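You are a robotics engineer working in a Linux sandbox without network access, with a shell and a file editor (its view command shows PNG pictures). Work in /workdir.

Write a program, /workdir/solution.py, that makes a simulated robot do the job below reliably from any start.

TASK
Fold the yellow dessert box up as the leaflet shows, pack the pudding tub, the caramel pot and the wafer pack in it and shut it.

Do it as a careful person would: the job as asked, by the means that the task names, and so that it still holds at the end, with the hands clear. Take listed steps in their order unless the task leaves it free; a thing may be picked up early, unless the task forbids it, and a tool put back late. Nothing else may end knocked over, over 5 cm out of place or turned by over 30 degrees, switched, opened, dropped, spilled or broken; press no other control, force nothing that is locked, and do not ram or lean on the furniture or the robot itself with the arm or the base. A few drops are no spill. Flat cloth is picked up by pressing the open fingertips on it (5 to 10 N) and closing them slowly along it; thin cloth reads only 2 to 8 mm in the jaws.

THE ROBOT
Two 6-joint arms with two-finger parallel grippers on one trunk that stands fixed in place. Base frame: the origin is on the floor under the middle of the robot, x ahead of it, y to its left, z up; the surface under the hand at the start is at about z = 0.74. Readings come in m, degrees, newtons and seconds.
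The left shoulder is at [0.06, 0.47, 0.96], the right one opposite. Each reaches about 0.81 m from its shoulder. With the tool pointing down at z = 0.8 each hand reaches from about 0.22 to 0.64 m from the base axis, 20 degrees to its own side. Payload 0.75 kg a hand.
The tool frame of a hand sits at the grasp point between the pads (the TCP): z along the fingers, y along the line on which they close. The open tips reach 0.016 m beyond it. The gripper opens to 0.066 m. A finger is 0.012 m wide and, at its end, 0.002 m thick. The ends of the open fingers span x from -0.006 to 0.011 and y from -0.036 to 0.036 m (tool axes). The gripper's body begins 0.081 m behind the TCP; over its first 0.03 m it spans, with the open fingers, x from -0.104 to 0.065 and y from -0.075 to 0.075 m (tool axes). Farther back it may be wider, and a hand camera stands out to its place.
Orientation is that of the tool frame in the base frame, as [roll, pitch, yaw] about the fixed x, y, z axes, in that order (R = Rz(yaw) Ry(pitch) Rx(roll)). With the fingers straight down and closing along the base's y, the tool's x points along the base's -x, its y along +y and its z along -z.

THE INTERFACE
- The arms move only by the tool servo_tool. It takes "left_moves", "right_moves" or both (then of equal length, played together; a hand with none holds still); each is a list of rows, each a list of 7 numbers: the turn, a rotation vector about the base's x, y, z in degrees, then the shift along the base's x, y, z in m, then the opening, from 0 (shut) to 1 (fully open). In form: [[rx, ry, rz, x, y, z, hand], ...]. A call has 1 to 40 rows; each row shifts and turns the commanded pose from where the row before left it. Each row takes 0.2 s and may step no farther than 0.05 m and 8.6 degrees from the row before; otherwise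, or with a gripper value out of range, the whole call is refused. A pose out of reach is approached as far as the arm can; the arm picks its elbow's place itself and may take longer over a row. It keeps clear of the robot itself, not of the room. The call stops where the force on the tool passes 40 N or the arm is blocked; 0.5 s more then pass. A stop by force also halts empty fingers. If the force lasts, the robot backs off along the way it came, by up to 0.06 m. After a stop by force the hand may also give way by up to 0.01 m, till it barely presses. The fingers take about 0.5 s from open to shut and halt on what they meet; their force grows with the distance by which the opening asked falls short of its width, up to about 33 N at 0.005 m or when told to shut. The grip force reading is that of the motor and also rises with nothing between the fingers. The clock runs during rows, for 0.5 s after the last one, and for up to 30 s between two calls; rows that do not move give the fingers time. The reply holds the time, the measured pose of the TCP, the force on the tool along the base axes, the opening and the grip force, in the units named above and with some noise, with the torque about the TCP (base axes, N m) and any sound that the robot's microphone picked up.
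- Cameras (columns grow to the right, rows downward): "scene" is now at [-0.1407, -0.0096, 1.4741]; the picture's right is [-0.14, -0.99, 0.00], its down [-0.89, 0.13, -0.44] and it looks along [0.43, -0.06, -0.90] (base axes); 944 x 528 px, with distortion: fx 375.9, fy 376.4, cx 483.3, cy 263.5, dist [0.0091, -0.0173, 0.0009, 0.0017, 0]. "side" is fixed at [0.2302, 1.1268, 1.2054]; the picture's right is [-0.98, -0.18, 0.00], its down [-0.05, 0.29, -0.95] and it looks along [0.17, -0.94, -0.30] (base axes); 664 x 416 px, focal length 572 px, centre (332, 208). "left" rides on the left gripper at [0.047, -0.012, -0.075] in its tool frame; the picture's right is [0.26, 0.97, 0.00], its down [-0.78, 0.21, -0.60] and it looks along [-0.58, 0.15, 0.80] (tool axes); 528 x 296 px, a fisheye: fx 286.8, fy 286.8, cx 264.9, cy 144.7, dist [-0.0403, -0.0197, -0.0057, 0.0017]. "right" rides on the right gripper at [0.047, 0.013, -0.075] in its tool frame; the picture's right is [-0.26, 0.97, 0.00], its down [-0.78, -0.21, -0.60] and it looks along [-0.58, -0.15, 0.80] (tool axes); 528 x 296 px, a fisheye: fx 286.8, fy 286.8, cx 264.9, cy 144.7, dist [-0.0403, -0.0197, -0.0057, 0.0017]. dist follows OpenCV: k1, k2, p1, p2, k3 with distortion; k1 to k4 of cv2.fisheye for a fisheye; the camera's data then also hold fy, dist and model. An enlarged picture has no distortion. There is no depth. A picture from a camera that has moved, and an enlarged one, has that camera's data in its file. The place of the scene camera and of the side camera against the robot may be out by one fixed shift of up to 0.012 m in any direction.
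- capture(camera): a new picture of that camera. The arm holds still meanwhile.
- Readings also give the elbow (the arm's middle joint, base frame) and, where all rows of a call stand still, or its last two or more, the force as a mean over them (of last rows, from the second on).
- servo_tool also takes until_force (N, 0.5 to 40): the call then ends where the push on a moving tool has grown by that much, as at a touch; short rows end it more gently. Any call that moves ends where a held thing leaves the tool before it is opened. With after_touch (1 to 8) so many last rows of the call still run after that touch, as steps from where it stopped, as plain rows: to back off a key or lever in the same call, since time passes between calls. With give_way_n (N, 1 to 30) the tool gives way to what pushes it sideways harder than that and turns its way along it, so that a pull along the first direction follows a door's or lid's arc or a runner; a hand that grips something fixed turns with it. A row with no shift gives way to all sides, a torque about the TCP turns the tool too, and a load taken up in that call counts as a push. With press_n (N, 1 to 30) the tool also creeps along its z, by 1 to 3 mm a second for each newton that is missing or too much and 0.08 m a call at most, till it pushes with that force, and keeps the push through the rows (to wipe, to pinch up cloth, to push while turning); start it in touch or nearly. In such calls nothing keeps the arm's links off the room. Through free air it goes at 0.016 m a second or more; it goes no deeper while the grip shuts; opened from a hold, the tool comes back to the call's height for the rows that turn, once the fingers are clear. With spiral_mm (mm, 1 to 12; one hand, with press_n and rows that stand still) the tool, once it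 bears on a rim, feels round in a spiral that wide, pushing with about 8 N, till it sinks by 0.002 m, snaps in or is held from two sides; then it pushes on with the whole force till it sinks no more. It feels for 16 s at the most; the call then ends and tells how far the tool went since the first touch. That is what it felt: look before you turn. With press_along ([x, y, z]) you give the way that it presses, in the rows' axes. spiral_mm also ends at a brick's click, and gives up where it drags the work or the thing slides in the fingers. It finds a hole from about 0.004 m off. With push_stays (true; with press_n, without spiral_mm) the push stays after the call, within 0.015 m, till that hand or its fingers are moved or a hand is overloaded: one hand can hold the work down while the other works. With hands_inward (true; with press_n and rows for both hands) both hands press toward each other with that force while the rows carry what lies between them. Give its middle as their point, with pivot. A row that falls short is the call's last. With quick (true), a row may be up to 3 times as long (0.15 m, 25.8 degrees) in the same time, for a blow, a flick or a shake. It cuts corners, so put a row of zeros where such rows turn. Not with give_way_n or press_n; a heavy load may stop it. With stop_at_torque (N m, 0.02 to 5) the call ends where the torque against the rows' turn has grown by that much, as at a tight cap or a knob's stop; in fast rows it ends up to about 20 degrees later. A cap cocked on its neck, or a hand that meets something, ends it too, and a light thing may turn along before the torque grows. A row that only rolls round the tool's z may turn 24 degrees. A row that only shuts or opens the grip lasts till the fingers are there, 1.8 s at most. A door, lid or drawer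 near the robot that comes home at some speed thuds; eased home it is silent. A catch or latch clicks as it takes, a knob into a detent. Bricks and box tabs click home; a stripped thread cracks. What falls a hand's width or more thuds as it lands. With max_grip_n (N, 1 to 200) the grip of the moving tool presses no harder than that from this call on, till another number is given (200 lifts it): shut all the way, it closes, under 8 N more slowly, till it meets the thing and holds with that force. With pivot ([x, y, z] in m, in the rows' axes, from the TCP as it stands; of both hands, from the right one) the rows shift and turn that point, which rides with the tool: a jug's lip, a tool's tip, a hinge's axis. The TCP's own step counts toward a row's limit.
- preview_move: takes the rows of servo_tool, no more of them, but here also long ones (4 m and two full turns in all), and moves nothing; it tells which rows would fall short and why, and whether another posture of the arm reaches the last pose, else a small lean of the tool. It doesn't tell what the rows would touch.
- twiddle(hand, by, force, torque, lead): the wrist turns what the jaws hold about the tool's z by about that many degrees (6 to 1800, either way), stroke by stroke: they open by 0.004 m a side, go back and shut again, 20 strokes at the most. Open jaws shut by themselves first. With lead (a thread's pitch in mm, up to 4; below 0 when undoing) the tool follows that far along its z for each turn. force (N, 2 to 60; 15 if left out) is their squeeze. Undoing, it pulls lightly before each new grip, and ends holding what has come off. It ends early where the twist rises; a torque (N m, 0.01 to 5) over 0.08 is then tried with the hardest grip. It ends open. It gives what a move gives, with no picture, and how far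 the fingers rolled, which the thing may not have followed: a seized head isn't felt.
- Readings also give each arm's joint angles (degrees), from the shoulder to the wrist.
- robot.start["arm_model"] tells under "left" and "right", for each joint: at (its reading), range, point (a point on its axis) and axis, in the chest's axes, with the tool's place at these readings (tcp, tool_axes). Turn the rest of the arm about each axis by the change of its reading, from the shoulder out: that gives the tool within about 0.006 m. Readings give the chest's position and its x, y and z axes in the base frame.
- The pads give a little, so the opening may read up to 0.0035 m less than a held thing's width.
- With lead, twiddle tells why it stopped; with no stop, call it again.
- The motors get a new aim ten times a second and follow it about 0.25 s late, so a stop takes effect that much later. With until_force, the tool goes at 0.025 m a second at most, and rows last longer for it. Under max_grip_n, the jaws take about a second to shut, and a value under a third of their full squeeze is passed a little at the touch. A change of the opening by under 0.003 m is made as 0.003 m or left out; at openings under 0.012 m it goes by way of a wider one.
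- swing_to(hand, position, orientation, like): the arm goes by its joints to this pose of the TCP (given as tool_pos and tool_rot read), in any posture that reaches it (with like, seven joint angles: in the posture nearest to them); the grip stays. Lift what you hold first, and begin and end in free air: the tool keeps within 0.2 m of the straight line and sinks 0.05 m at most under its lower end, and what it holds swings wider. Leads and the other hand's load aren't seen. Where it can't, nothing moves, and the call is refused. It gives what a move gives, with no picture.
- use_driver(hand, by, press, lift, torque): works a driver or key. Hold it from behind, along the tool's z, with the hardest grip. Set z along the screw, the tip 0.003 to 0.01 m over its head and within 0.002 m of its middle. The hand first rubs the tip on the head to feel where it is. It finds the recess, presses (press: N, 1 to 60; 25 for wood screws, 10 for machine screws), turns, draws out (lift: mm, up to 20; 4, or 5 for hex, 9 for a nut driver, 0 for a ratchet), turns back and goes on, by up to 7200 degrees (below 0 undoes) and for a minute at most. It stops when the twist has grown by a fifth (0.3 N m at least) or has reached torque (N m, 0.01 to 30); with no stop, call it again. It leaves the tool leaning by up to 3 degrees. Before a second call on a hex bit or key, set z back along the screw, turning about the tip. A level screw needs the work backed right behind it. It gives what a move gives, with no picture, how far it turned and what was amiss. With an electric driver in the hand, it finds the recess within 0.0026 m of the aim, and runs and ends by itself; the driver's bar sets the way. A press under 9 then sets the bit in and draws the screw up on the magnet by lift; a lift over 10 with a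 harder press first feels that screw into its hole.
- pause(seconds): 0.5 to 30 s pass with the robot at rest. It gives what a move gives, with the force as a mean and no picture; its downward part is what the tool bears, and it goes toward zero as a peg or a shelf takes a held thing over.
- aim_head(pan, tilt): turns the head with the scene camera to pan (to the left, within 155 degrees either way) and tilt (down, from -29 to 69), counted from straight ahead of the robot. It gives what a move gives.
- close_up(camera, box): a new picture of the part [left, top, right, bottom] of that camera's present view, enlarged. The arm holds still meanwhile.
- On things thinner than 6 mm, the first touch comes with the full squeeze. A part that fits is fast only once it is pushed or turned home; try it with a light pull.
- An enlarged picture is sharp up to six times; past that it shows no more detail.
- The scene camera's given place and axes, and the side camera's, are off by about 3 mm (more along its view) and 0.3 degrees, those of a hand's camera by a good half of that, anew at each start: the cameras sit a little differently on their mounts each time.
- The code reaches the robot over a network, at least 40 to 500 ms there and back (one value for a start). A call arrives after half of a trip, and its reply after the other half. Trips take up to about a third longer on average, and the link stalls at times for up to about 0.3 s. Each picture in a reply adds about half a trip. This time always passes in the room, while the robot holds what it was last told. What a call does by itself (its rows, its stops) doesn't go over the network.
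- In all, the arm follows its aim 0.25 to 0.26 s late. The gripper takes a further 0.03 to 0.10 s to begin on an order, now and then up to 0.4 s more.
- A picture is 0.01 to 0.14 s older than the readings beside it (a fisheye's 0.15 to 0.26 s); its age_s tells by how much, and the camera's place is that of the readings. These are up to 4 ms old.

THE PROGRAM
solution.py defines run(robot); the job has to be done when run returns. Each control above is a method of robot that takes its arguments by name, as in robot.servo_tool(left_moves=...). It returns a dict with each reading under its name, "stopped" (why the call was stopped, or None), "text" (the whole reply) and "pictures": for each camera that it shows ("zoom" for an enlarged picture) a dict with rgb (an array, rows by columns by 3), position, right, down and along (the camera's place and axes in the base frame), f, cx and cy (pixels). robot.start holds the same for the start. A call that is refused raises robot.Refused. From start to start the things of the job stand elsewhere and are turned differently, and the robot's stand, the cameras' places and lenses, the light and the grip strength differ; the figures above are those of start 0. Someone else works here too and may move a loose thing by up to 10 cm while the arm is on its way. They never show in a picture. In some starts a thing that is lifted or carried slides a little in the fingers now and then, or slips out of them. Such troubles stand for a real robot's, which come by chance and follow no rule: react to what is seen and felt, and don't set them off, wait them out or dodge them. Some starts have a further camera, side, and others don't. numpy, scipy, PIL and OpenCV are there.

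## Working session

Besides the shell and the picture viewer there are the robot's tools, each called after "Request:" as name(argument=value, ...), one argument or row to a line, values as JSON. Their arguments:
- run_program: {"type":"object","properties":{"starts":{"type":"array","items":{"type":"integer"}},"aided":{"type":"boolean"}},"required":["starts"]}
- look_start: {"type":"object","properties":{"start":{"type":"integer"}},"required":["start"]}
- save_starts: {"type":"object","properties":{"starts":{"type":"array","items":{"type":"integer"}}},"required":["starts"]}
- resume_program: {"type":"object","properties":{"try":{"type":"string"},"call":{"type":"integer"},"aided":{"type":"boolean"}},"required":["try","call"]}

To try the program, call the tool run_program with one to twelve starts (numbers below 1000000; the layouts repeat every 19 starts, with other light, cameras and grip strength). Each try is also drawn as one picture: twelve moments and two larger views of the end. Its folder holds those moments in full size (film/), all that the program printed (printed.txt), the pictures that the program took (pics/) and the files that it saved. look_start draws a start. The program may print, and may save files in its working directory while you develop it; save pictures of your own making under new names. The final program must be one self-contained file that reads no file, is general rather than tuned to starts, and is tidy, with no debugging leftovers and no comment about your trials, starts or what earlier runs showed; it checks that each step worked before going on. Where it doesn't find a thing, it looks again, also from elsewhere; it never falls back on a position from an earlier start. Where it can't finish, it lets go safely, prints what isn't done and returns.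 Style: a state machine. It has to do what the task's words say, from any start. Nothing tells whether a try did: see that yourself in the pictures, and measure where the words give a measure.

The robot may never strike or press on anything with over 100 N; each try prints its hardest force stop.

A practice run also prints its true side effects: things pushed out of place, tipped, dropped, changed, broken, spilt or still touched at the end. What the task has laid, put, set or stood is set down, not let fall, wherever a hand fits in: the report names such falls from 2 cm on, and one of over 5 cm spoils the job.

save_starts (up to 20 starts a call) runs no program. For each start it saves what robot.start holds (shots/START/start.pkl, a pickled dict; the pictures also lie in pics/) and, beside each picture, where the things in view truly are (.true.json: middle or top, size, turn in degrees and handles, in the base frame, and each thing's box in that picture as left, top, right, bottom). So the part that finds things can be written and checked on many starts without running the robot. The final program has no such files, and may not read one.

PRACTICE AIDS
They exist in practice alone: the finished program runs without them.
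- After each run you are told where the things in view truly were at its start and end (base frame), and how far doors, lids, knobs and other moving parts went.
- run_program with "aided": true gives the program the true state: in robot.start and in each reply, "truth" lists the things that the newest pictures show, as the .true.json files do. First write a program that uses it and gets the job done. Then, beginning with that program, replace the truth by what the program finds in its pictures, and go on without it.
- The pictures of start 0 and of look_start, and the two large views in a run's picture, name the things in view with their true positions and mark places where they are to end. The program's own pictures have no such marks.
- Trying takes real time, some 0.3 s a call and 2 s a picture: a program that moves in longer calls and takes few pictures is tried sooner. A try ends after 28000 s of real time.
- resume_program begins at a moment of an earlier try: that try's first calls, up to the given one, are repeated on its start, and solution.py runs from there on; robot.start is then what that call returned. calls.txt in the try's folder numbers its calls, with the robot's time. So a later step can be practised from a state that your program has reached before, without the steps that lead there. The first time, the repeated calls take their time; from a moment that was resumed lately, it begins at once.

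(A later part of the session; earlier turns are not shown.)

```bash
cd /workdir/dev; cat core.py model.py
```

```text
import collections
import contextlib
import copy
import itertools
import re

import cv2
import numpy as np
from scipy.optimize import least_squares
from scipy.spatial import cKDTree
from scipy.spatial.transform import Rotation as Rot

X, Y, Z = np.eye(3)


class Setback(Exception):
    """A step has not gone as planned."""


def unit(v):
    v = np.asarray(v, float)
    return v / np.linalg.norm(v)


def exp_rot(v):
    return cv2.Rodrigues(np.asarray(v, float))[0]


def log_rot(R):
    return Rot.from_matrix(R).as_rotvec()


def turn(axis, degrees):
    return exp_rot(np.radians(degrees) * unit(axis))


def frame(z, y):
    """Tool axes with the fingers along z that close as nearly along y as can be."""
    z = unit(z)
    y = unit(np.asarray(y, float) - z * np.dot(y, z))
    return np.c_[np.cross(y, z), y, z]


def cross(a, b):
    return a[..., [1, 2, 0]] * b[..., [2, 0, 1]] - a[..., [2, 0, 1]] * b[..., [1, 2, 0]]


JOINTS = [0, 1, 3, 4, 5, 6]
STIFFNESS = np.array([43, 265, 227, 10, 37, 10.4])
FRICTION = np.radians([0.18, 0.65, 0.39, 0.14, 0.1, 0.25])
SAG = np.radians([0, -0.17, -0.16, -0.9, -0.5, 0])
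LAG = np.array([0.05, 0, 0, 0.58, 0.08, 0.03])
MOST_TRIM = np.radians([1.2, 1, 1, 3, 2, 3])
FULL_GAP = 0.066
CAMERA_MOUNT = np.array([0.047, 0.0124, -0.0755])


class Chain:
    """Kinematics of one arm."""

    def __init__(self, start, hand):
        model, chest = start['arm_model'][hand], np.array(start['chest position'])
        self.home = np.radians(np.array(model['at'])[JOINTS])
        self.limits = np.radians(np.array(model['range'])[JOINTS])
        self.points = np.array(model['point'])[JOINTS] + chest
        self.axes = np.array([unit(model['axis'][i]) for i in JOINTS])
        self.skews = np.array([np.cross(np.eye(3), a) for a in self.axes])
        self.squares = self.skews @ self.skews
        self.tcp = np.array(model['tcp']) + chest
        self.tool = Rot.from_matrix(np.array(model['tool_axes']).T).as_matrix()

    def mounted(self, shift, tilt):
        """The same arm with its foot a little shifted and tilted."""
        other, R, foot = copy.copy(self), exp_rot([*tilt, 0]), self.points[0]
        other.points, other.tcp = ((p - foot) @ R.T + foot + shift for p in (self.points, self.tcp))
        other.axes, other.tool = self.axes @ R.T, R @ self.tool
        other.skews, other.squares = R @ self.skews @ R.T, R @ self.squares @ R.T
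        return other

    def links(self, q):
        d = (q - self.home)[:, None, None]
        turns = np.eye(3) + np.sin(d) * self.skews + (1 - np.cos(d)) * self.squares
        R, t, points, axes = np.eye(3), np.zeros(3), np.empty((6, 3)), np.empty((6, 3))
        for i in range(6):
            points[i], axes[i] = R @ self.points[i] + t, R @ self.axes[i]
            R = R @ turns[i]
            t = points[i] - R @ self.points[i]
        return R @ self.tcp + t, R @ self.tool, points, axes

    def pose(self, q):
        return self.links(q)[:2]

    def solve(self, p, R, q, rounds=40):
        """Joint angles for a pose, from the guess q on, and the miss that is left."""
        for _ in range(rounds):
            p1, R1, points, axes = self.links(q)
            e = np.concatenate([p - p1, 0.2 * cv2.Rodrigues(R @ R1.T)[0].ravel()])
            if e @ e < 1e-10:
                break
            J = np.vstack([cross(axes, p1 - points).T, 0.2 * axes.T])
            d = np.linalg.solve(J.T @ J + (1e-6 + 0.02 * (e @ e)) * np.eye(6), J.T @ e)
            q = np.clip(q + d * min(1, 0.3 / (np.abs(d).max() + 1e-12)), *self.limits.T)
        return q, np.sqrt(e @ e)

    def posture(self, p, R):
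        """The joint angles for a pose, with the elbow up and the wrist bent down, and the miss."""
        x, y, _ = p - 0.216 * R[:, 2] - self.points[0]
        q = np.r_[np.arctan2(y, x) * self.axes[0, 2], 0.3, 1.3, 0, 1.3, 0]
        _, unrolled, _, axes = self.links(q)
        between = unrolled.T @ R
        q[5] = np.arctan2(between[1, 0] - between[0, 1], between[0, 0] + between[1, 1]) * (axes[5] @ unrolled[:, 2])
        found = self.solve(p, R, q, 100)
        if found[1] > 1e-4:
            found = min(found, self.solve(p, R, found[0] * [1, 1, 1, 1, 1, -1], 100), key=lambda f: f[1])
        return found

    def slack(self, p, R):
        """How much farther than a pose the arm could reach."""
        return 0.6 - np.linalg.norm(p - 0.216 * R[:, 2] - self.points[1])

    def within_reach(self, p, R, spare):
        """The nearest place to p that leaves the arm some slack."""
        return p - max(spare - self.slack(p, R), 0) * unit(p - 0.216 * R[:, 2] - self.points[1])

    def give(self, q, force):
        """How far the motors' aim has to lead to bear the arm's weight and push with a force."""
        p, R, points, axes = self.links(q)
        centres = np.vstack([(points[1:5] + points[2:6]) / 2, p - 0.12 * R[:, 2]])
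        weights = 9.81 * np.array([0.8, 0.32, 0.41, 0.12, 0.6])
        moments = np.array([weights[max(i - 1, 0):] @ (centres[max(i - 1, 0):] - points[i]) for i in range(6)])
        gravity = (cross(moments, -Z) * axes).sum(1)
        return SAG * gravity + (cross(p + 0.016 * R[:, 2] - points, force) * axes).sum(1) / STIFFNESS


def read_pose(reading, hand):
    return np.array(reading[hand + '_tool_pos']), Rot.from_euler('xyz', reading[hand + '_tool_rot'], degrees=True).as_matrix()


class Arm:
    """What one arm has been told, in true poses, and the rows that tell it more."""

    def __init__(self, start, hand):
        self.name = hand
        self.chain = self.nominal = Chain(start, hand)
        self.side = np.sign(self.chain.points[0, 1])
        self.mount = CAMERA_MOUNT * [1, -self.side, 1], read_pose(start, hand)[1].T @ View(start['pictures'][hand]).R
        self.offset, self.errors = np.zeros(6), np.zeros(17)
        self.gap, self.adrift, self.parked, self.load = FULL_GAP, False, False, None
        self.restart(self.chain.home)
        self.told = self.aim()[:2]

    def correct(self, errors):
        """Take on the errors of the six joints, of the foot's place and tilt, and of the camera's place and turn."""
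        self.q, self.offset, self.errors = self.q + errors[:6] - self.offset, errors[:6], errors
        self.chain = self.nominal.mounted(errors[6:9], errors[9:11])
        self.p, self.R = self.chain.pose(self.q)

    def camera(self, read_joints, errors):
        p, R = self.nominal.mounted(errors[6:9], errors[9:11]).pose(read_joints + errors[:6])
        return p + R @ (self.mount[0] + errors[11:14]), R @ exp_rot(errors[14:]) @ self.mount[1]

    def restart(self, q):
        self.q, self.lead, self.trim, self.force = q, np.zeros(6), np.zeros(6), np.zeros(3)
        self.p, self.R = self.chain.pose(q)

    def aim(self, haste=0):
        q = self.q - self.offset + self.chain.give(self.q, self.force) + self.lead + self.trim + haste
        return *self.nominal.pose(q), self.gap

    def row(self, aim, limit):
        """The step from the last aim to the next, if need be in several equal parts."""
        p, R, gap = aim
        step = np.r_[np.degrees(log_rot(R @ self.told[1].T)), p - self.told[0]]
        self.told = p, R
        return step, int(max(np.linalg.norm(step[:3]) / 8.4, np.linalg.norm(step[3:]) / 0.048) / limit) + 1, gap / FULL_GAP

    def aims(self, way, step=0.03, turn_step=7, roll_step=2):
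        states, q = [], self.q
        for point in way:
            p0, R0, f0, g0 = states[-1][1:] if states else (self.p, self.R, self.force, self.gap)
            p1, R1 = np.asarray(point.get('p', p0), float), point.get('R', R0)
            p1, f1, g1 = self.chain.within_reach(p1, R1, 0.009), np.asarray(point.get('force', f0), float), point.get('gap', g0)
            v = log_rot(R1 @ R0.T)
            n = point.get('rows') or int(max(np.linalg.norm(p1 - p0) / point.get('step', step),
                                             np.degrees(np.linalg.norm(v)) / turn_step,
                                             np.linalg.norm(f1 - f0) / 5) - 1e-6) + 1
            n = max(n, round(np.degrees(abs(self.chain.solve(p1, R1, q)[0][3] - q[3])) / roll_step))
            for t in np.arange(1, n + 1) / n:
                p, R = p0 + (p1 - p0) * t, exp_rot(v * t) @ R0
                q, miss = self.chain.solve(p, R, q)
                states.append((q, p, R, f0 + (f1 - f0) * t, g0 + (g1 - g0) * t))
        out, self.path = [], states
        for state, following in zip(states + states[-1:], states[1:] + states[-1:] * 2):
            haste = LAG * (following[0] - self.q) / 0.4
            self.lead = np.clip(self.lead + 4 * (state[0] - self.q), -FRICTION, FRICTION)
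            self.q, self.p, self.R, self.force, self.gap = state
            out.append(self.aim(haste))
        return out


class Rig:
    """Both arms and the cameras."""

    def __init__(self, robot):
        self.robot, self.reading = robot, robot.start
        self.heard = ''
        self.left, self.right = Arm(robot.start, 'left'), Arm(robot.start, 'right')

    def call(self, tool, **arguments):
        try:
            reply = getattr(self.robot, tool)(**arguments)
        except self.robot.Refused as refusal:
            raise Setback(f'{tool} was refused: {refusal}') from None
        if 'left_tool_pos' in reply:
            self.reading = reply
        self.heard += ' '.join(re.findall(r'heard: (.*)', reply['text']))
        return reply

    def joints(self, arm):
        q = np.radians(np.array(self.reading[arm.name + '_joint angles'])[JOINTS])
        return q + arm.offset

    def pose(self, arm):
        return arm.chain.pose(self.joints(arm))

    def gap(self, arm):
        return self.reading[arm.name + '_opening']

    def regain(self, arm):
        """A call that is cut short leaves an arm's aim unknown: tell the arm anew to stay where it is."""
        q = self.joints(arm) - arm.offset + arm.chain.give(self.joints(arm), 0 * Z)
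        arm.told = p, R = arm.nominal.pose(q)
        with contextlib.suppress(Setback):
            self.call('swing_to', hand=arm.name, position=p.tolist(), like=np.insert(np.degrees(q), 2, 0).tolist(),
                      orientation=Rot.from_matrix(R).as_euler('xyz', degrees=True).tolist())
            arm.adrift = False

    def travel(self, arm, first, height=0.1):
        """Waypoints that lead up, across by the joints and down to just over a waypoint."""
        ends = [dict(p=arm.chain.within_reach(p + max(BOARD_TOP + height - p[2], 0) * (Z - R[:, 2]) / (1 - R[2, 2]), R, 0.015), R=R)
                for p, R in ((arm.p, arm.R), (first['p'], first['R']))]
        q0, q1 = arm.chain.solve(ends[0]['p'], arm.R, arm.q)[0], arm.chain.posture(**ends[1])[0]
        n = int(max(np.degrees(np.abs(q1 - q0)) / [6, 6, 8, 8, 10, 10])) + 1
        across = [dict(zip('pR', arm.chain.pose(q0 + (q1 - q0) * t)), rows=1) for t in np.arange(1, n + 1) / n]
        across[-1]['gap'] = first.get('gap', arm.gap)
        return [dict(ends[0], force=np.zeros(3)), *across, first]

    def go(self, arm, first, height=0.1, wait=0):
        arm.trim = np.zeros(6)
        self.move(arm, *self.travel(arm, first, height), quick=True, wait=wait)

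    def play(self, aims, wait=0, **options):
        """Send each arm through its aims, and go on where card has only slid out of the fingers."""
        count, done = max(map(len, aims.values())) + wait, 0
        for arm in aims:
            arm.parked = False
        while done < count:
            rows, index = {arm: [] for arm in aims}, []
            while len(index) < 36 and done < count:
                steps = {arm: arm.row(a[min(done, len(a) - 1)], 3 if options.get('quick') else 1) for arm, a in aims.items()}
                n = max(parts for _, parts, _ in steps.values())
                for arm, (step, _, opening) in steps.items():
                    rows[arm] += [[*(step / n).tolist(), float(opening)]] * n
                index, done = index + [done] * n, done + 1
            reply = self.call('servo_tool', **{arm.name + '_moves': r for arm, r in rows.items()}, **options)
            if reply['stopped'] or 'out of reach' in reply['text']:
                why = reply['stopped'] or 'a pose was out of reach'
                aims = {arm: aims.get(arm, [arm.aim()]) for arm in (self.left, self.right)}
                for arm in aims:
                    arm.adrift = True
                    self.regain(arm)
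                if 'left the tool' not in why or any(arm.load for arm in aims):
                    for arm in aims:
                        arm.restart(self.joints(arm))
                    raise Setback(why.split('(the readings')[0])
                row = re.search(r'row (\d+)', why)
                done = index[min(int(row[1]), len(index)) - 1 if row else -1]

    def together(self, ways, wait=0, **options):
        self.play({arm: arm.aims(way, roll_step=9 if options.get('quick') else 2) for arm, way in ways.items()}, wait, **options)

    def move(self, arm, *way, step=0.03, turn_step=7, wait=0, **options):
        self.play({arm: arm.aims(way, step, turn_step, 9 if options.get('quick') else 2)}, wait, **options)

    def settle(self, *arms, within=0.001, tries=3):
        for _ in range(tries):
            rows = {}
            for arm in arms:
                if np.linalg.norm(self.pose(arm)[0] - arm.p) > within:
                    e = arm.q - self.joints(arm)
                    arm.trim = np.clip(arm.trim + 0.8 * e, -MOST_TRIM, MOST_TRIM)
                    arm.lead = arm.lead + 0.6 * (np.clip(arm.lead + 6 * e, -FRICTION, FRICTION) - arm.lead)
                    rows[arm] = [arm.aim()]
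            if not rows:
                break
            self.play(rows, wait=1)


def tip(side=0, gap=FULL_GAP):
    """The inner edge of a fingertip in the tool frame; side is +1 or -1, or 0 for the point between them."""
    return np.array([0.0025, side * gap / 2, 0.016])


def at(point, R, local=tip(), **more):
    """The waypoint that puts a point of the tool at a place."""
    return dict(p=np.asarray(point, float) - R @ local, R=R, **more)


def leaning(closing, towards=Z, degrees=0):
    """Fingers down, closing along a level direction, with the wrist leaning over toward another."""
    R = frame(-Z, closing)
    return turn(np.cross(Z, towards), degrees) @ R if degrees else R


TABLE_TOP, BOARD_TOP = 0.74, 0.756
NEAR, FAR = -1, 1


def level_grid(x, y, z):
    return np.stack(np.broadcast_arrays(x[:, None], y[None], z), -1)


def mirrored(half):
    return half + [(-u, v) for u, v in reversed(half)]


def blank():
    """The panels of the flat blank in mm: parent, a point of the crease, the way out from it, outline."""
    panels = {
        'base': (None, None, None, mirrored([(91.5, -66.6), (91.5, 66.6)])),
        'front': ('base', (0, 66.6), (0, 1), mirrored([(94, 66.6), (94, 114.7)])),
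        'rim': ('front', (0, 114.7), (0, 1), mirrored([(89, 114.7), (89, 121.4)])),
        'inner': ('rim', (0, 121.4), (0, 1), mirrored([(89, 121.4), (86, 168), (70, 168), (67, 171), (35, 171), (32, 168)])),
        'back': ('base', (0, -66.6), (0, -1), mirrored([(94, -114.7), (94, -66.6)])),
        'lid': ('back', (0, -114.7), (0, -1), mirrored([(87.3, -238), (87.3, -114.7)])),
        'flap': ('lid', (0, -238), (0, -1), mirrored([(70, -277.4), (82, -238)]))}
    for s in NEAR, FAR:
        for name, parent, crease, out, outline in (
                ('side', 'base', (91.5, 0), (1, 0), [(91.5, -63.3), (139.7, -63.3), (139.7, 63.3), (91.5, 63.3)]),
                ('front ear', ('side', s), (116, 63.3), (0, 1),
                 [(95.3, 63.3), (137.7, 63.3), (137.7, 104), (128, 123.5), (95.3, 123.5)]),
                ('back ear', ('side', s), (116, -63.3), (0, -1),
                 [(95.3, -118), (128, -118), (137.7, -98.5), (137.7, -63.3), (95.3, -63.3)]),
                ('wing', 'lid', (87.1, -176), (1, 0),
                 [(87.1, -231.8), (126.6, -215.5), (126.6, -163.5), (119.2, -149), (111.2, -137), (100.2, -126.2),
                  (93.5, -122.3), (87.1, -121.5)])):
            panels[name, s] = (parent, (s * crease[0], crease[1]), (s * out[0], out[1]), [(s * u, v) for u, v in outline[::s]])
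    return panels


PANELS = blank()
NAMES = list(PANELS)
OUTLINES = [np.array([(u, v, 0) for u, v in PANELS[name][3]]) / 1000 for name in NAMES]
HINGES = {name: (np.array([*crease, 0]) / 1000, np.radians(np.cross([*out, 0], Z)))
          for name, (parent, crease, out, _) in PANELS.items() if parent}


def panel_chart():
    """For each square mm round the blank the number of the panel that lies there, or -1."""
    chart = np.full((640, 320), -1, np.int32)
    for k, name in enumerate(NAMES):
        cv2.fillPoly(chart, [np.int32((np.array(PANELS[name][3]) + (160, 320)) * 16)], k, shift=4)
    return chart


CHART = panel_chart()


def panel_at(uv):
    return CHART[np.clip(uv[..., 1] * 1000 + 320.5, 0, 639).astype(int), np.clip(uv[..., 0] * 1000 + 160.5, 0, 319).astype(int)]


def edge_points(step=5):
    """Points along the cut edges: the panel's number, the place on the blank, the way out, and whether no card lies beyond."""
    found = []
    for k, name in enumerate(NAMES):
        corners = np.array(PANELS[name][3], float)
        for a, b in zip(corners, np.roll(corners, -1, 0)):
            length = np.linalg.norm(b - a)
            out = np.cross([*(b - a) / length, 0], Z)
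            out *= np.sign(out[:2] @ (a - corners.mean(0)))
            n = int(length / step) * (length > 8)
            found += [(k, np.r_[a + (b - a) * (2 + (length - 4) * (i + 0.5) / n) / length, 0] / 1000, out) for i in range(n)]
    panel, place, out = map(np.array, zip(*found))
    beyond = panel_at(place + 0.002 * out)
    parent = np.array([NAMES.index(PANELS[name][0] or name) for name in NAMES])
    cut = (beyond < 0) | ((parent[beyond] != panel) & (parent[panel] != beyond))
    return panel[cut], place[cut], out[cut], ((beyond < 0) & (panel_at(place + 0.006 * out) < 0))[cut]


EDGE_PANEL, EDGE_PLACE, EDGE_OUT, EDGE_OPEN = edge_points()


class Box:
    """Where the blank lies and how far its creases are bent, in degrees."""

    def __init__(self, x, y, yaw, bends=None):
        self.x, self.y, self.yaw = x, y, yaw
        self.bends = {**dict.fromkeys(HINGES, 0), **(bends or {})}

    def bent(self, bends):
        return Box(self.x, self.y, self.yaw, {**self.bends, **bends})

    def places(self, panels=NAMES):
        """The turns and shifts that take panels from the flat blank to where they are."""
        found = {'base': (turn(Z, self.yaw), np.array([self.x, self.y, BOARD_TOP + 0.0015]))}

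        def place(panel):
            if panel not in found:
                (R, t), (crease, axis) = place(PANELS[panel][0]), HINGES[panel]
                turned = R @ exp_rot(axis * self.bends[panel])
                found[panel] = turned, t + (R - turned) @ crease
            return found[panel]

        return [place(panel) for panel in panels]

    def place(self, panel):
        return self.places([panel])[0]

    def corners(self):
        return np.vstack([outline @ R.T + t for outline, (R, t) in zip(OUTLINES, self.places())])

    def surface(self):
        grid = level_grid(np.arange(-0.138, 0.14, 0.006), np.arange(-0.276, 0.17, 0.006), 0)
        return np.vstack([grid[panel_at(grid) == k] @ R.T + t for k, (R, t) in enumerate(self.places())])

    def measure(self, point):
        """A place in mm along the box and over the board."""
        return 1000 * (point - self.at(0, 0)) @ turn(Z, self.yaw)

    def on(self, panel, u, v, w=0):
        """The place of a point of a panel, given in mm; w counts from the middle of the card to its inner face."""
        R, t = self.place(panel)
        return t + R @ np.array([u, v, w]) / 1000

    def at(self, u, v, height=0):
        return self.on('base', u, v, height - 1.5)

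    def along(self, u, v, w=0, panel='base'):
        return self.place(panel)[0] @ np.array([u, v, w], float)

    def outline(self):
        """Points on the outline of the upper face of the flat blank, and the way out from each."""
        R, t = self.place('base')
        return (EDGE_PLACE[EDGE_OPEN] + 0.0015 * Z) @ R.T + t, EDGE_OUT[EDGE_OPEN] @ R.T
```

```bash
cd /workdir/dev; cat vision.py
```

```text
class View:
    """One picture with its lens and pose."""

    def __init__(self, picture):
        self.rgb = np.asarray(picture['rgb'], np.float32)
        self.p = np.array(picture['position'], float)
        self.R = Rot.from_matrix(np.array([picture['right'], picture['down'], picture['along']], float).T).as_matrix()
        self.f = np.array([picture['f'], picture.get('fy', picture['f'])], float)
        self.centre = np.array([picture['cx'], picture['cy']], float) - 0.5
        self.dist, self.fisheye = picture.get('dist'), picture.get('model') == 'fisheye'
        self.size = np.array(self.rgb.shape[1::-1])

    def moved(self, p, R):
        other = copy.copy(self)
        other.p, other.R = p, R
        return other

    def nudged(self, change):
        return self.moved(self.p + change[:3], exp_rot(change[3:]) @ self.R)

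    def project(self, points):
        Q = (np.asarray(points) - self.p) @ self.R
        if self.fisheye:
            r = np.hypot(Q[..., :1], Q[..., 1:2]) + 1e-12
            t = np.minimum(np.arctan2(r, Q[..., 2:]), 1.3)
            xy = Q[..., :2] * t * np.polyval([*self.dist[::-1], 1], t * t) / r
        else:
            xy = Q[..., :2] / np.maximum(Q[..., 2:], 1e-3)
            if self.dist is not None:
                k1, k2, p1, p2, k3 = self.dist
                s = np.minimum((xy * xy).sum(-1, keepdims=True), 2.5)
                xy = xy * (1 + s * (k1 + s * (k2 + s * k3)) + 2 * xy @ [[p2], [p1]]) + s * [p2, p1]
        return xy * self.f + self.centre

    def sees(self, pixels, margin=3):
        return ((pixels >= margin) & (pixels <= self.size - 1 - margin)).all(-1)

    def across(self, points, out, along):
        """The pixels of points on edges, and the directions in the picture that cross the edges outward."""
        pixels = self.project(points)
        normal = (self.project(points + 0.001 * along) - pixels)[:, ::-1] * [1, -1]
        normal *= np.sign(((self.project(points + 0.001 * out) - pixels) * normal).sum(1, keepdims=True))
        return pixels, normal / (np.linalg.norm(normal, axis=1, keepdims=True) + 1e-12)


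def sample(image, pixels):
    """The values of an image between its pixels."""
    flat = np.float32(pixels).reshape(-1, 2)
    rows = np.resize(flat, (len(flat) // 1000 + 1, 1000, 2))
    values = cv2.remap(image, rows, None, cv2.INTER_LINEAR, borderMode=cv2.BORDER_REPLICATE)
    return values.reshape(-1, *image.shape[2:])[:len(flat)].reshape(pixels.shape[:-1] + image.shape[2:])


def yellowness(rgb):
    return np.minimum(rgb[..., 0], 1.3 * rgb[..., 1]) - rgb[..., 2]


def is_card(rgb):
    return yellowness(rgb) > 0.45 * rgb[..., 0] + 6


def find_blank(view):
    """The flat blank that best fits the yellow in a picture, or None."""
    x, y, cell = np.arange(0.1, 0.85, 0.004), np.arange(-0.75, 0.65, 0.004), 0.004
    pixels = view.project(level_grid(x, y, BOARD_TOP))
    seen = np.float32(is_card(sample(view.rgb, pixels)) & view.sees(pixels))
    seen, span, best = np.pad(seen, 40), np.arange(-80, 81) * cell, (0, None)
    for yaw in range(-180, 180, 3):
        shape = np.float32(panel_at(level_grid(span, span, 0) @ turn(Z, yaw)) >= 0)
        fit = cv2.matchTemplate(seen, 2 * shape - cv2.dilate(shape, np.ones((9, 9))), cv2.TM_CCORR) / shape.sum()
        i, j = np.unravel_index(fit.argmax(), fit.shape)
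        best = max(best, (fit[i, j], Box(x[0] + (i + 40) * cell, y[0] + (j + 40) * cell, yaw)), key=lambda b: b[0])
    return best[1] if best[0] > 0.7 else None


def outline_edges(view, points, out, reach):
    """Where the picture turns from card to something bright, near each point of an outline."""
    pixels, normal = view.across(points, out, cross(Z, out))
    steps = np.arange(-reach - 3, reach + 3.1, 0.5)
    line = pixels[:, None] + steps[:, None] * normal[:, None]
    yellow, beyond = yellowness(sample(view.rgb, line)), sample(view.rgb, line + 4 * normal[:, None]).max(2)[:, 6:-6]
    inside, drop, slope = yellow[:, 2:-10], yellow[:, 2:-10] - yellow[:, 10:-2], yellow[:, 4:-8] - yellow[:, 8:-4]
    strength = slope * ((drop > 0.55 * inside) & (drop > 30) & (beyond > 0.6 * inside) & view.sees(line[:, 6:-6]))
    i, j = np.arange(len(points)), strength.argmax(1)
    good = (strength[i, j] > 0) & (j > 0) & (j < strength.shape[1] - 1)
    a, b, c = (slope[i, np.clip(j + k, 0, slope.shape[1] - 1)] for k in (-1, 0, 1))
    offset = steps[6 + j] + 0.25 * np.clip((a - c) / np.minimum(a - 2 * b + c, -1e-6), -1, 1)
    return good, (pixels + offset[:, None] * normal)[good], normal[good]


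def sight(view, box, reaches):
    """The pose from which the flat blank looks as in a picture, and the weights of that pose's six parts; or None."""
    points, out = box.outline()
    change, scale = np.zeros(6), np.repeat([0.01, 0.06], 3)
    for reach in reaches:
        good, found, normal = outline_edges(view.nudged(change), points, out, reach)
        if good.sum() < 50:
            return None
        fit = least_squares(lambda c: np.r_[((view.nudged(c).project(points[good]) - found) * normal).sum(1), c / scale * reach / 6],
                            change, loss='cauchy', f_scale=max(0.4, reach / 6), x_scale=scale, xtol=1e-4, ftol=1e-4)
        change = fit.x
    if np.sum(np.abs(fit.fun) < 0.8) < max(50, 0.6 * good.sum()):
        return None
    spread = 0.3 * np.linalg.inv(fit.jac.T @ fit.jac) + np.diag(np.repeat([0.0002, 0.0005], 3) ** 2)
    return view.nudged(change), np.linalg.cholesky(np.linalg.inv(spread)).T


class Calibration:
    """The errors of the scene camera and of both arms, as far as pictures of the flat blank have shown them."""

    HAND = np.r_[np.radians([1.2, 0.8, 0.8, 3, 2.5, 3]), 0.007, 0.007, 0.003, 0.007, 0.007, [0.0015] * 3, [0.0035] * 3]
    SPREAD = np.r_[0.03, 0.03, 0.1, [0.008] * 3, [0.005] * 3, HAND, HAND]
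    PARTS = {'blank': np.arange(3), 'scene': np.arange(3, 9), 'left': np.arange(9, 26), 'right': np.arange(26, 43)}

    def __init__(self):
        self.mean, self.covariance = np.zeros(43), np.eye(43)

    def errors(self, part, x=None):
        return ((self.mean if x is None else x) * self.SPREAD)[self.PARTS[part]]

    def refine(self, box, shots):
        """Take in pictures, each with the arm that took it or None, and tell where the blank lies."""
        origin = box.at(0, 0)

        def posed(arm, view, x):
            """The picture with its pose against the blank as first guessed."""
            view = view.moved(*arm.camera(view.joints, self.errors(arm.name, x))) if arm else view.nudged(self.errors('scene', x))
            shift = self.errors('blank', x)
            back = exp_rot(-shift[2] * Z)
            return view.moved(origin + back @ (view.p - origin - shift * [1, 1, 0]), back @ view.R)

        def misfit(arm, view, seen, weights, x):
            view = posed(arm, view, x)
            return weights @ np.r_[view.p - seen.p, log_rot(view.R @ seen.R.T)]

        x, known, steps = self.mean, np.linalg.inv(self.covariance), 0.01 * np.eye(43)
        for reaches in (40, 28, 18, 10, 5, 3, 3), (12, 6, 4, 3, 3):
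            sights = [(arm, view, *found) for arm, view in shots if (found := sight(posed(arm, view, x), box, reaches))]
            for softness in 300, 30, 10, 5, 5:
                H, g, agreeing = known, known @ (x - self.mean), []
                for one in sights:
                    camera = one[0].name if one[0] else 'scene'
                    e, J = misfit(*one, x), np.zeros((6, 43))
                    for i in *self.PARTS['blank'], *self.PARTS[camera]:
                        J[:, i] = (misfit(*one, x + steps[i]) - e) / 0.01
                    weight = 1 / (1 + e @ e / softness ** 2)
                    H, g = H + weight * J.T @ J, g + weight * J.T @ e
                    agreeing += [camera] * int(e @ e < 8 ** 2)
                x = x - np.linalg.solve(H, g)
        if 'scene' not in agreeing or min(agreeing.count('left'), agreeing.count('right')) < 4:
            raise Setback('the pictures of the blank do not agree')
        self.mean[3:], self.covariance[3:, 3:] = x[3:], np.linalg.inv(H)[3:, 3:]
        self.log = [round(float(np.linalg.norm(misfit(*one, x))), 1) for one in sights]  # DEV
        shift = self.errors('blank', x)
        return Box(box.x + shift[0], box.y + shift[1], box.yaw + np.degrees(shift[2]))


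def viewpoints(arm, box, view, count=8):
    """Poses, unlike each other, from which a hand's camera sees much of the blank."""
    points, side, found = box.outline()[0], arm.side, []
    for yaw, (towards, lean), v in itertools.product(range(0, 360, 30), ((Z, 0), (side * Y, 22), (side * Y, 45), (-X, 25), (side * Y - X, 35)),
                                                     (90, -10, -120)):
        R = leaning(turn(Z, yaw) @ Y, towards, lean)
        axes = R @ arm.mount[1]
        gaze = unit(axes[:, 2] - 0.2 * axes[:, 1])
        eye = box.at(0, v) - 0.25 * gaze
        p = eye - R @ arm.mount[0]
        wrist = p - 0.216 * R[:, 2]
        if p[2] < BOARD_TOP + 0.085 or min(p[0], wrist[0]) < 0.27 or max(p[0], wrist[0]) > box.x + 0.1:
            continue
        if arm.chain.slack(p, R) > 0.015 and view.sees(view.moved(eye, axes).project(points)).sum() > 110:
            q, miss = arm.chain.posture(p, R)
            if miss < 1e-4 and abs(q[3]) < 1.5 and 0.4 < q[4] < 2.1 and abs(q[5]) < 2.9:
                found.append((q, dict(p=p, R=R)))
    chosen = found[:1]
    while len(chosen) < min(count, len(found)):
        chosen.append(max(found, key=lambda f: min(np.linalg.norm((f[0] - c[0]) * [2, 2, 2, 2, 2, 0.7]) for c in chosen)))
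    return [pose for _, pose in sorted(chosen, key=lambda c: c[0][5])]


def edge_field(view, blur):
    """The strength and the doubled direction of the picture's edges; strong and faint ones count nearly alike."""
    image = cv2.GaussianBlur(np.log(view.rgb + 20), (0, 0), 1.1)
    gx, gy = (cv2.Sobel(image, cv2.CV_32F, *d, scale=1 / 8) for d in ((1, 0), (0, 1)))
    xx, xy, yy = (gx * gx).sum(2), (gx * gy).sum(2), (gy * gy).sum(2)
    strength = np.sqrt(xx + yy) + 1e-6
    field = np.dstack([xx - yy, 2 * xy]) / (strength * (strength + 0.012))[..., None]
    return cv2.GaussianBlur(field, (0, 0), blur)


def edge_strength(view, field, points, along):
    """How clearly a picture shows edges that run along these directions through these points."""
    pixels = view.project(points)
    dx, dy = np.moveaxis(view.project(points + 0.001 * along / np.linalg.norm(along, axis=-1, keepdims=True)) - pixels, -1, 0)
    across = (sample(field, pixels) * np.stack([dy * dy - dx * dx, -2 * dx * dy], -1)).sum(-1) / (dx * dx + dy * dy + 1e-12)
    return across * view.sees(pixels)


def climb(score, x, steps):
    """Go on to the best of the neighbouring points for as long as one is better; score takes many points at once."""
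    moves = np.array(list(itertools.product((0, -1, 1), repeat=len(x)))) * steps
    for _ in range(12):
        scores = score(x + moves)
        x = x + moves[scores.argmax()]
        if not scores.argmax():
            break
    return scores.max(), x


def ring(radius):
    a = np.arange(24) * np.pi / 12
    return radius * np.c_[np.cos(a), np.sin(a)]


def oblong(length, width, parts):
    corners = np.array([[1, 1], [-1, 1], [-1, -1], [1, -1]]) * [length / 2, width / 2]
    return np.vstack([np.linspace(a, b, round(parts * np.linalg.norm(b - a) / length), endpoint=False)
                      for a, b in zip(corners, np.roll(corners, -1, 0))])


class Solid:
    """A convex thing with a flat top, and points along its edges with the two faces that meet there."""

    def __init__(self, outline, taper, height, coloured):
        self.outline, self.taper, self.height, self.coloured = outline, taper, height, coloured
        self.radius, self.width = np.linalg.norm(outline, axis=1).max(), np.ptp(outline[:, 1])
        self.round = self.width > 1.99 * self.radius
        up = np.tile(Z, (len(outline), 1))
        top, bottom = np.c_[outline, up[:, 2] * height / 2], np.c_[outline * taper, -up[:, 2] * height / 2]
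        along = np.roll(top, -1, 0) - top
        side = np.cross(along, top - bottom)
        edges = [(top + along / 2, along, up, side), (bottom + taper * along / 2, along, -up, side)]
        edges += [(bottom + t * (top - bottom), top - bottom, side, np.roll(side, 1, 0)) for t in np.linspace(0.1, 0.9, 6)]
        self.places, self.along, *self.faces = map(np.vstack, zip(*edges))
        self.on_rim = np.arange(len(self.places)) < 2 * len(outline)

    def stance(self, lying):
        """How it is turned when it stands or lies, and how high its middle is then."""
        tip = np.arctan2(self.radius * (1 - self.taper), self.height)
        return (turn(Y, 90 - np.degrees(tip)), self.radius * (1 + self.taper) / 2 * np.cos(tip)) if lying else (np.eye(3), self.height / 2)

    def surface(self, place):
        stance, lift = self.stance(place.lying)
        points = np.vstack([self.places * [k, k, 1] for k in (1, 0.7, 0.3)])
        return points @ (turn(Z, place.yaw) @ stance).T + place.foot + lift * Z

    def match(self, view, field, centres, turns):
        """How well the picture's edges bear out each of these poses, from 0 to 1."""
        eye = np.einsum('ni,nij->nj', view.p - centres, turns)
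        a, b = (eye @ face.T > (face * self.places).sum(1) for face in self.faces)
        n, k = np.nonzero((a != b) | (a & self.on_rim))
        points, along = (np.einsum('nij,nj->ni', turns[n], v[k]) for v in (self.places, self.along))
        return np.bincount(n, edge_strength(view, field, points + centres[n], along), len(centres)) / np.bincount(n, None, len(centres))


def is_teal(rgb):
    return np.minimum(rgb[..., 1], 1.6 * rgb[..., 2]) > 1.2 * rgb[..., 0] + 4


def is_brown(rgb):
    return (rgb[..., 0] > 1.5 * rgb[..., 1] + 4) & (rgb[..., 0] > 1.8 * rgb[..., 2])


def is_pale(rgb):
    return rgb.min(-1) > np.maximum(0.62 * rgb.max(-1), 65)


BOARD_HALF = np.array([0.165, 0.4])
BOARD = Solid(oblong(*2 * BOARD_HALF, 12), 1, BOARD_TOP - TABLE_TOP, is_pale)
GOODS = {'wafer pack': Solid(oblong(0.07, 0.04, 10), 1, 0.032, is_teal),
         'caramel pot': Solid(ring(0.02), 0.77, 0.033, is_brown),
         'pudding tub': Solid(ring(0.027), 0.82, 0.033, is_pale)}
Place = collections.namedtuple('Place', 'foot yaw lying score')


def find_solid(view, solid, xs, ys, yaws, floor, lying=False):
    """The place, among those of a grid and near them, where a thing fits a picture best; floor gives the height under a point."""
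    stance, lift = solid.stance(lying)
    cell, yaw_step = xs[1] - xs[0], yaws[1] - yaws[0] if len(yaws) > 1 else 0

    def feet(poses):
        return np.c_[poses[:, :2], floor(poses[:, :2])]

    def score(field):
        return lambda poses: solid.match(view, field, feet(poses) + lift * Z, Rot.from_rotvec(poses[:, 2:] * Z, degrees=True).as_matrix() @ stance)

    grid = level_grid(xs, ys, 0).reshape(-1, 3)
    centres = feet(grid) + lift * Z
    pixels, scale = view.project(centres), view.f[0] / np.linalg.norm(centres.mean(0) - view.p)
    coloured = cv2.GaussianBlur(np.float32(solid.coloured(view.rgb)), (0, 0), 0.007 * scale)
    grid = grid[view.sees(pixels) & ((sample(coloured, pixels) > 0.3) | (solid is BOARD))]
    if not len(grid):
        return Place(None, 0, lying, 0)
    coarse, middling, fine = (score(edge_field(view, blur)) for blur in (0.5 * cell * scale, 0.25 * cell * scale, 0.7))
    poses = np.vstack([grid + yaw * Z for yaw in yaws])
    scores, found = np.concatenate([coarse(part) for part in np.array_split(poses, len(poses) // 3000 + 1)]), []
    for _ in range(6):
        x = poses[scores.argmax()]
        scores[np.abs(poses - x)[:, :2].max(1) < 1.5 * cell] = -1
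        for stage, part in (middling, 0.5), (fine, 0.25), (fine, 0.1):
            best, x = climb(stage, x, part * np.array([cell, cell, yaw_step]))
        found.append(Place(feet(x[None])[0], x[2], lying, best))
    return max(found, key=lambda place: place.score)


class Likeness:
    """How well a shape of the box explains the yellow faces and the dark cut edges in a picture."""

    def __init__(self, view):
        self.view, self.scale = view, view.f[0] / np.linalg.norm(view.p - [0.42, -0.1, BOARD_TOP]) / 1000
        rgb = cv2.GaussianBlur(view.rgb, (0, 0), 0.6)
        card = np.clip((yellowness(rgb) / (rgb[..., 0] + 12) - 0.38) / 0.2, -1, 1)
        self.card = cv2.resize(card * np.clip((rgb[..., 0] - 35) / 40, 0, 1), None, fx=0.5, fy=0.5, interpolation=cv2.INTER_AREA)
        around = cv2.morphologyEx(rgb[..., 0], cv2.MORPH_CLOSE, np.ones((int(2.5 * self.scale) * 2 + 1,) * 2))
        dark = np.maximum((around - rgb[..., 0]) / (around + 40) - 0.06, 0)
        self.dark = {blur: cv2.GaussianBlur(dark, (0, 0), blur * self.scale) * blur for blur in (1.2, 2.5)}

    def cover(self, places):
        mask = np.zeros(self.card.shape, np.uint8)
        faces = [outline @ R.T + t + 0.0015 * R[:, 2] * np.sign((self.view.p - t) @ R[:, 2]) for outline, (R, t) in zip(OUTLINES, places)]
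        pixels = np.int32((self.view.project(np.vstack(faces)) - 0.5) * 8 + 0.5)
        for corners in np.split(pixels, np.cumsum([len(face) for face in faces])[:-1]):
            cv2.fillPoly(mask, [corners], 1, shift=4)
        return mask

    def score(self, box, blur):
        """The area in square mm that speaks for this shape."""
        places = box.places()
        R, t = map(np.array, zip(*places))
        points = np.einsum('nij,nj->ni', R[EDGE_PANEL], EDGE_PLACE) + t[EDGE_PANEL]
        facing = np.einsum('nij,nj->ni', R[EDGE_PANEL], EDGE_OUT) @ unit(self.view.p - box.at(0, -60))
        points, facing = points[facing > 0.1], facing[facing > 0.1]
        local, eye = (points - t[:, None]) @ R, (self.view.p - t[:, None]) @ R
        share = local[..., 2:] / (local[..., 2:] - eye[..., 2:] + 1e-9)
        behind = (local[..., 2] * np.sign(eye[..., 2]) < -0.001) & (panel_at(local + share * (eye - local)) == np.arange(len(R))[:, None])
        dark = sample(self.dark[blur], self.view.project(points))
        return (self.card * self.cover(places)).sum() * 4 / self.scale ** 2 + 60 * (dark * np.minimum(facing, 0.5) * 2) @ ~behind.any(0)

    def misfit(self, box):
        """The share of the yellow near the box that lies outside this shape, and of the shape that is not yellow."""
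        cover = self.cover(box.places())
        near = cv2.dilate(cover, np.ones((int(15 * self.scale),) * 2))
        return np.array([((self.card > 0.5) & (near > cover)).sum(), ((self.card < -0.5) & (cover > 0)).sum()]) / max(cover.sum(), 1)


def fit_box(view, box, creases):
    """The place of the box, and the bends of these creases, that best explain a picture; and the misfit."""
    likeness, guess = Likeness(view), np.array([1000 * box.x, 1000 * box.y, 2 * box.yaw, *(box.bends[c] / 1.5 for c in creases)])
    random, single = np.random.default_rng(0), np.eye(len(guess))
    least = np.array([-20 * ('ear' in c[0]) for c in creases])
    moves = list(single) + [(single[3 + creases.index(PANELS[c][0])] - k * single[3 + i]) for i, c in enumerate(creases)
                            if PANELS[c][0] in creases and c in ('rim', 'inner', 'lid', 'flap') for k in (1, 2)]

    def shape(x):
        return Box(x[0] / 1000, x[1] / 1000, x[2] / 2, {**box.bends, **dict(zip(creases, 1.5 * x[3:]))})

    def value(x, blur):
        return likeness.score(shape(x), blur) - np.abs(x - guess).sum() - 100 * np.maximum(least - x[3:], 0).sum()

    def scan(x, blur):
        for i in range(3, len(x)):
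            x = max([x, *(x + (np.arange(0, 90, 3.0) - x[i])[:, None] * single[i])], key=lambda y: value(y, blur))
        return x

    def improve(x, blur, steps, moves=moves):
        best = value(x, blur)
        for step in steps:
            for _ in range(8):
                before = best
                for move, sign in itertools.product(moves, (1, -1)):
                    while (tried := value(x + sign * step * move, blur)) > best:
                        best, x = tried, x + sign * step * move
                if best < before + 2:
                    break
        return x

    found = []
    for share in 1, 0.55, 1.2:
        x = improve(np.r_[guess[:3], share * guess[3:]], 2.5, (16, 6, 3), single[:3])
        found.append(improve(improve(scan(improve(x, 2.5, (8, 3)), 2.5), 2.5, (3,)), 1.2, (1.5,)))
    for _ in range(10):
        x = max(found, key=lambda x: value(x, 1.2)) + random.normal(size=len(guess)) * np.r_[3, 3, 3, [12] * len(creases)]
        found.append(improve(improve(x, 2.5, (8, 3)), 1.2, (1.5,)))
    x = improve(scan(max(found, key=lambda x: value(x, 1.2)), 1.2), 1.2, (1.5, 0.7, 0.35))
    return shape(x), likeness.misfit(shape(x))
```

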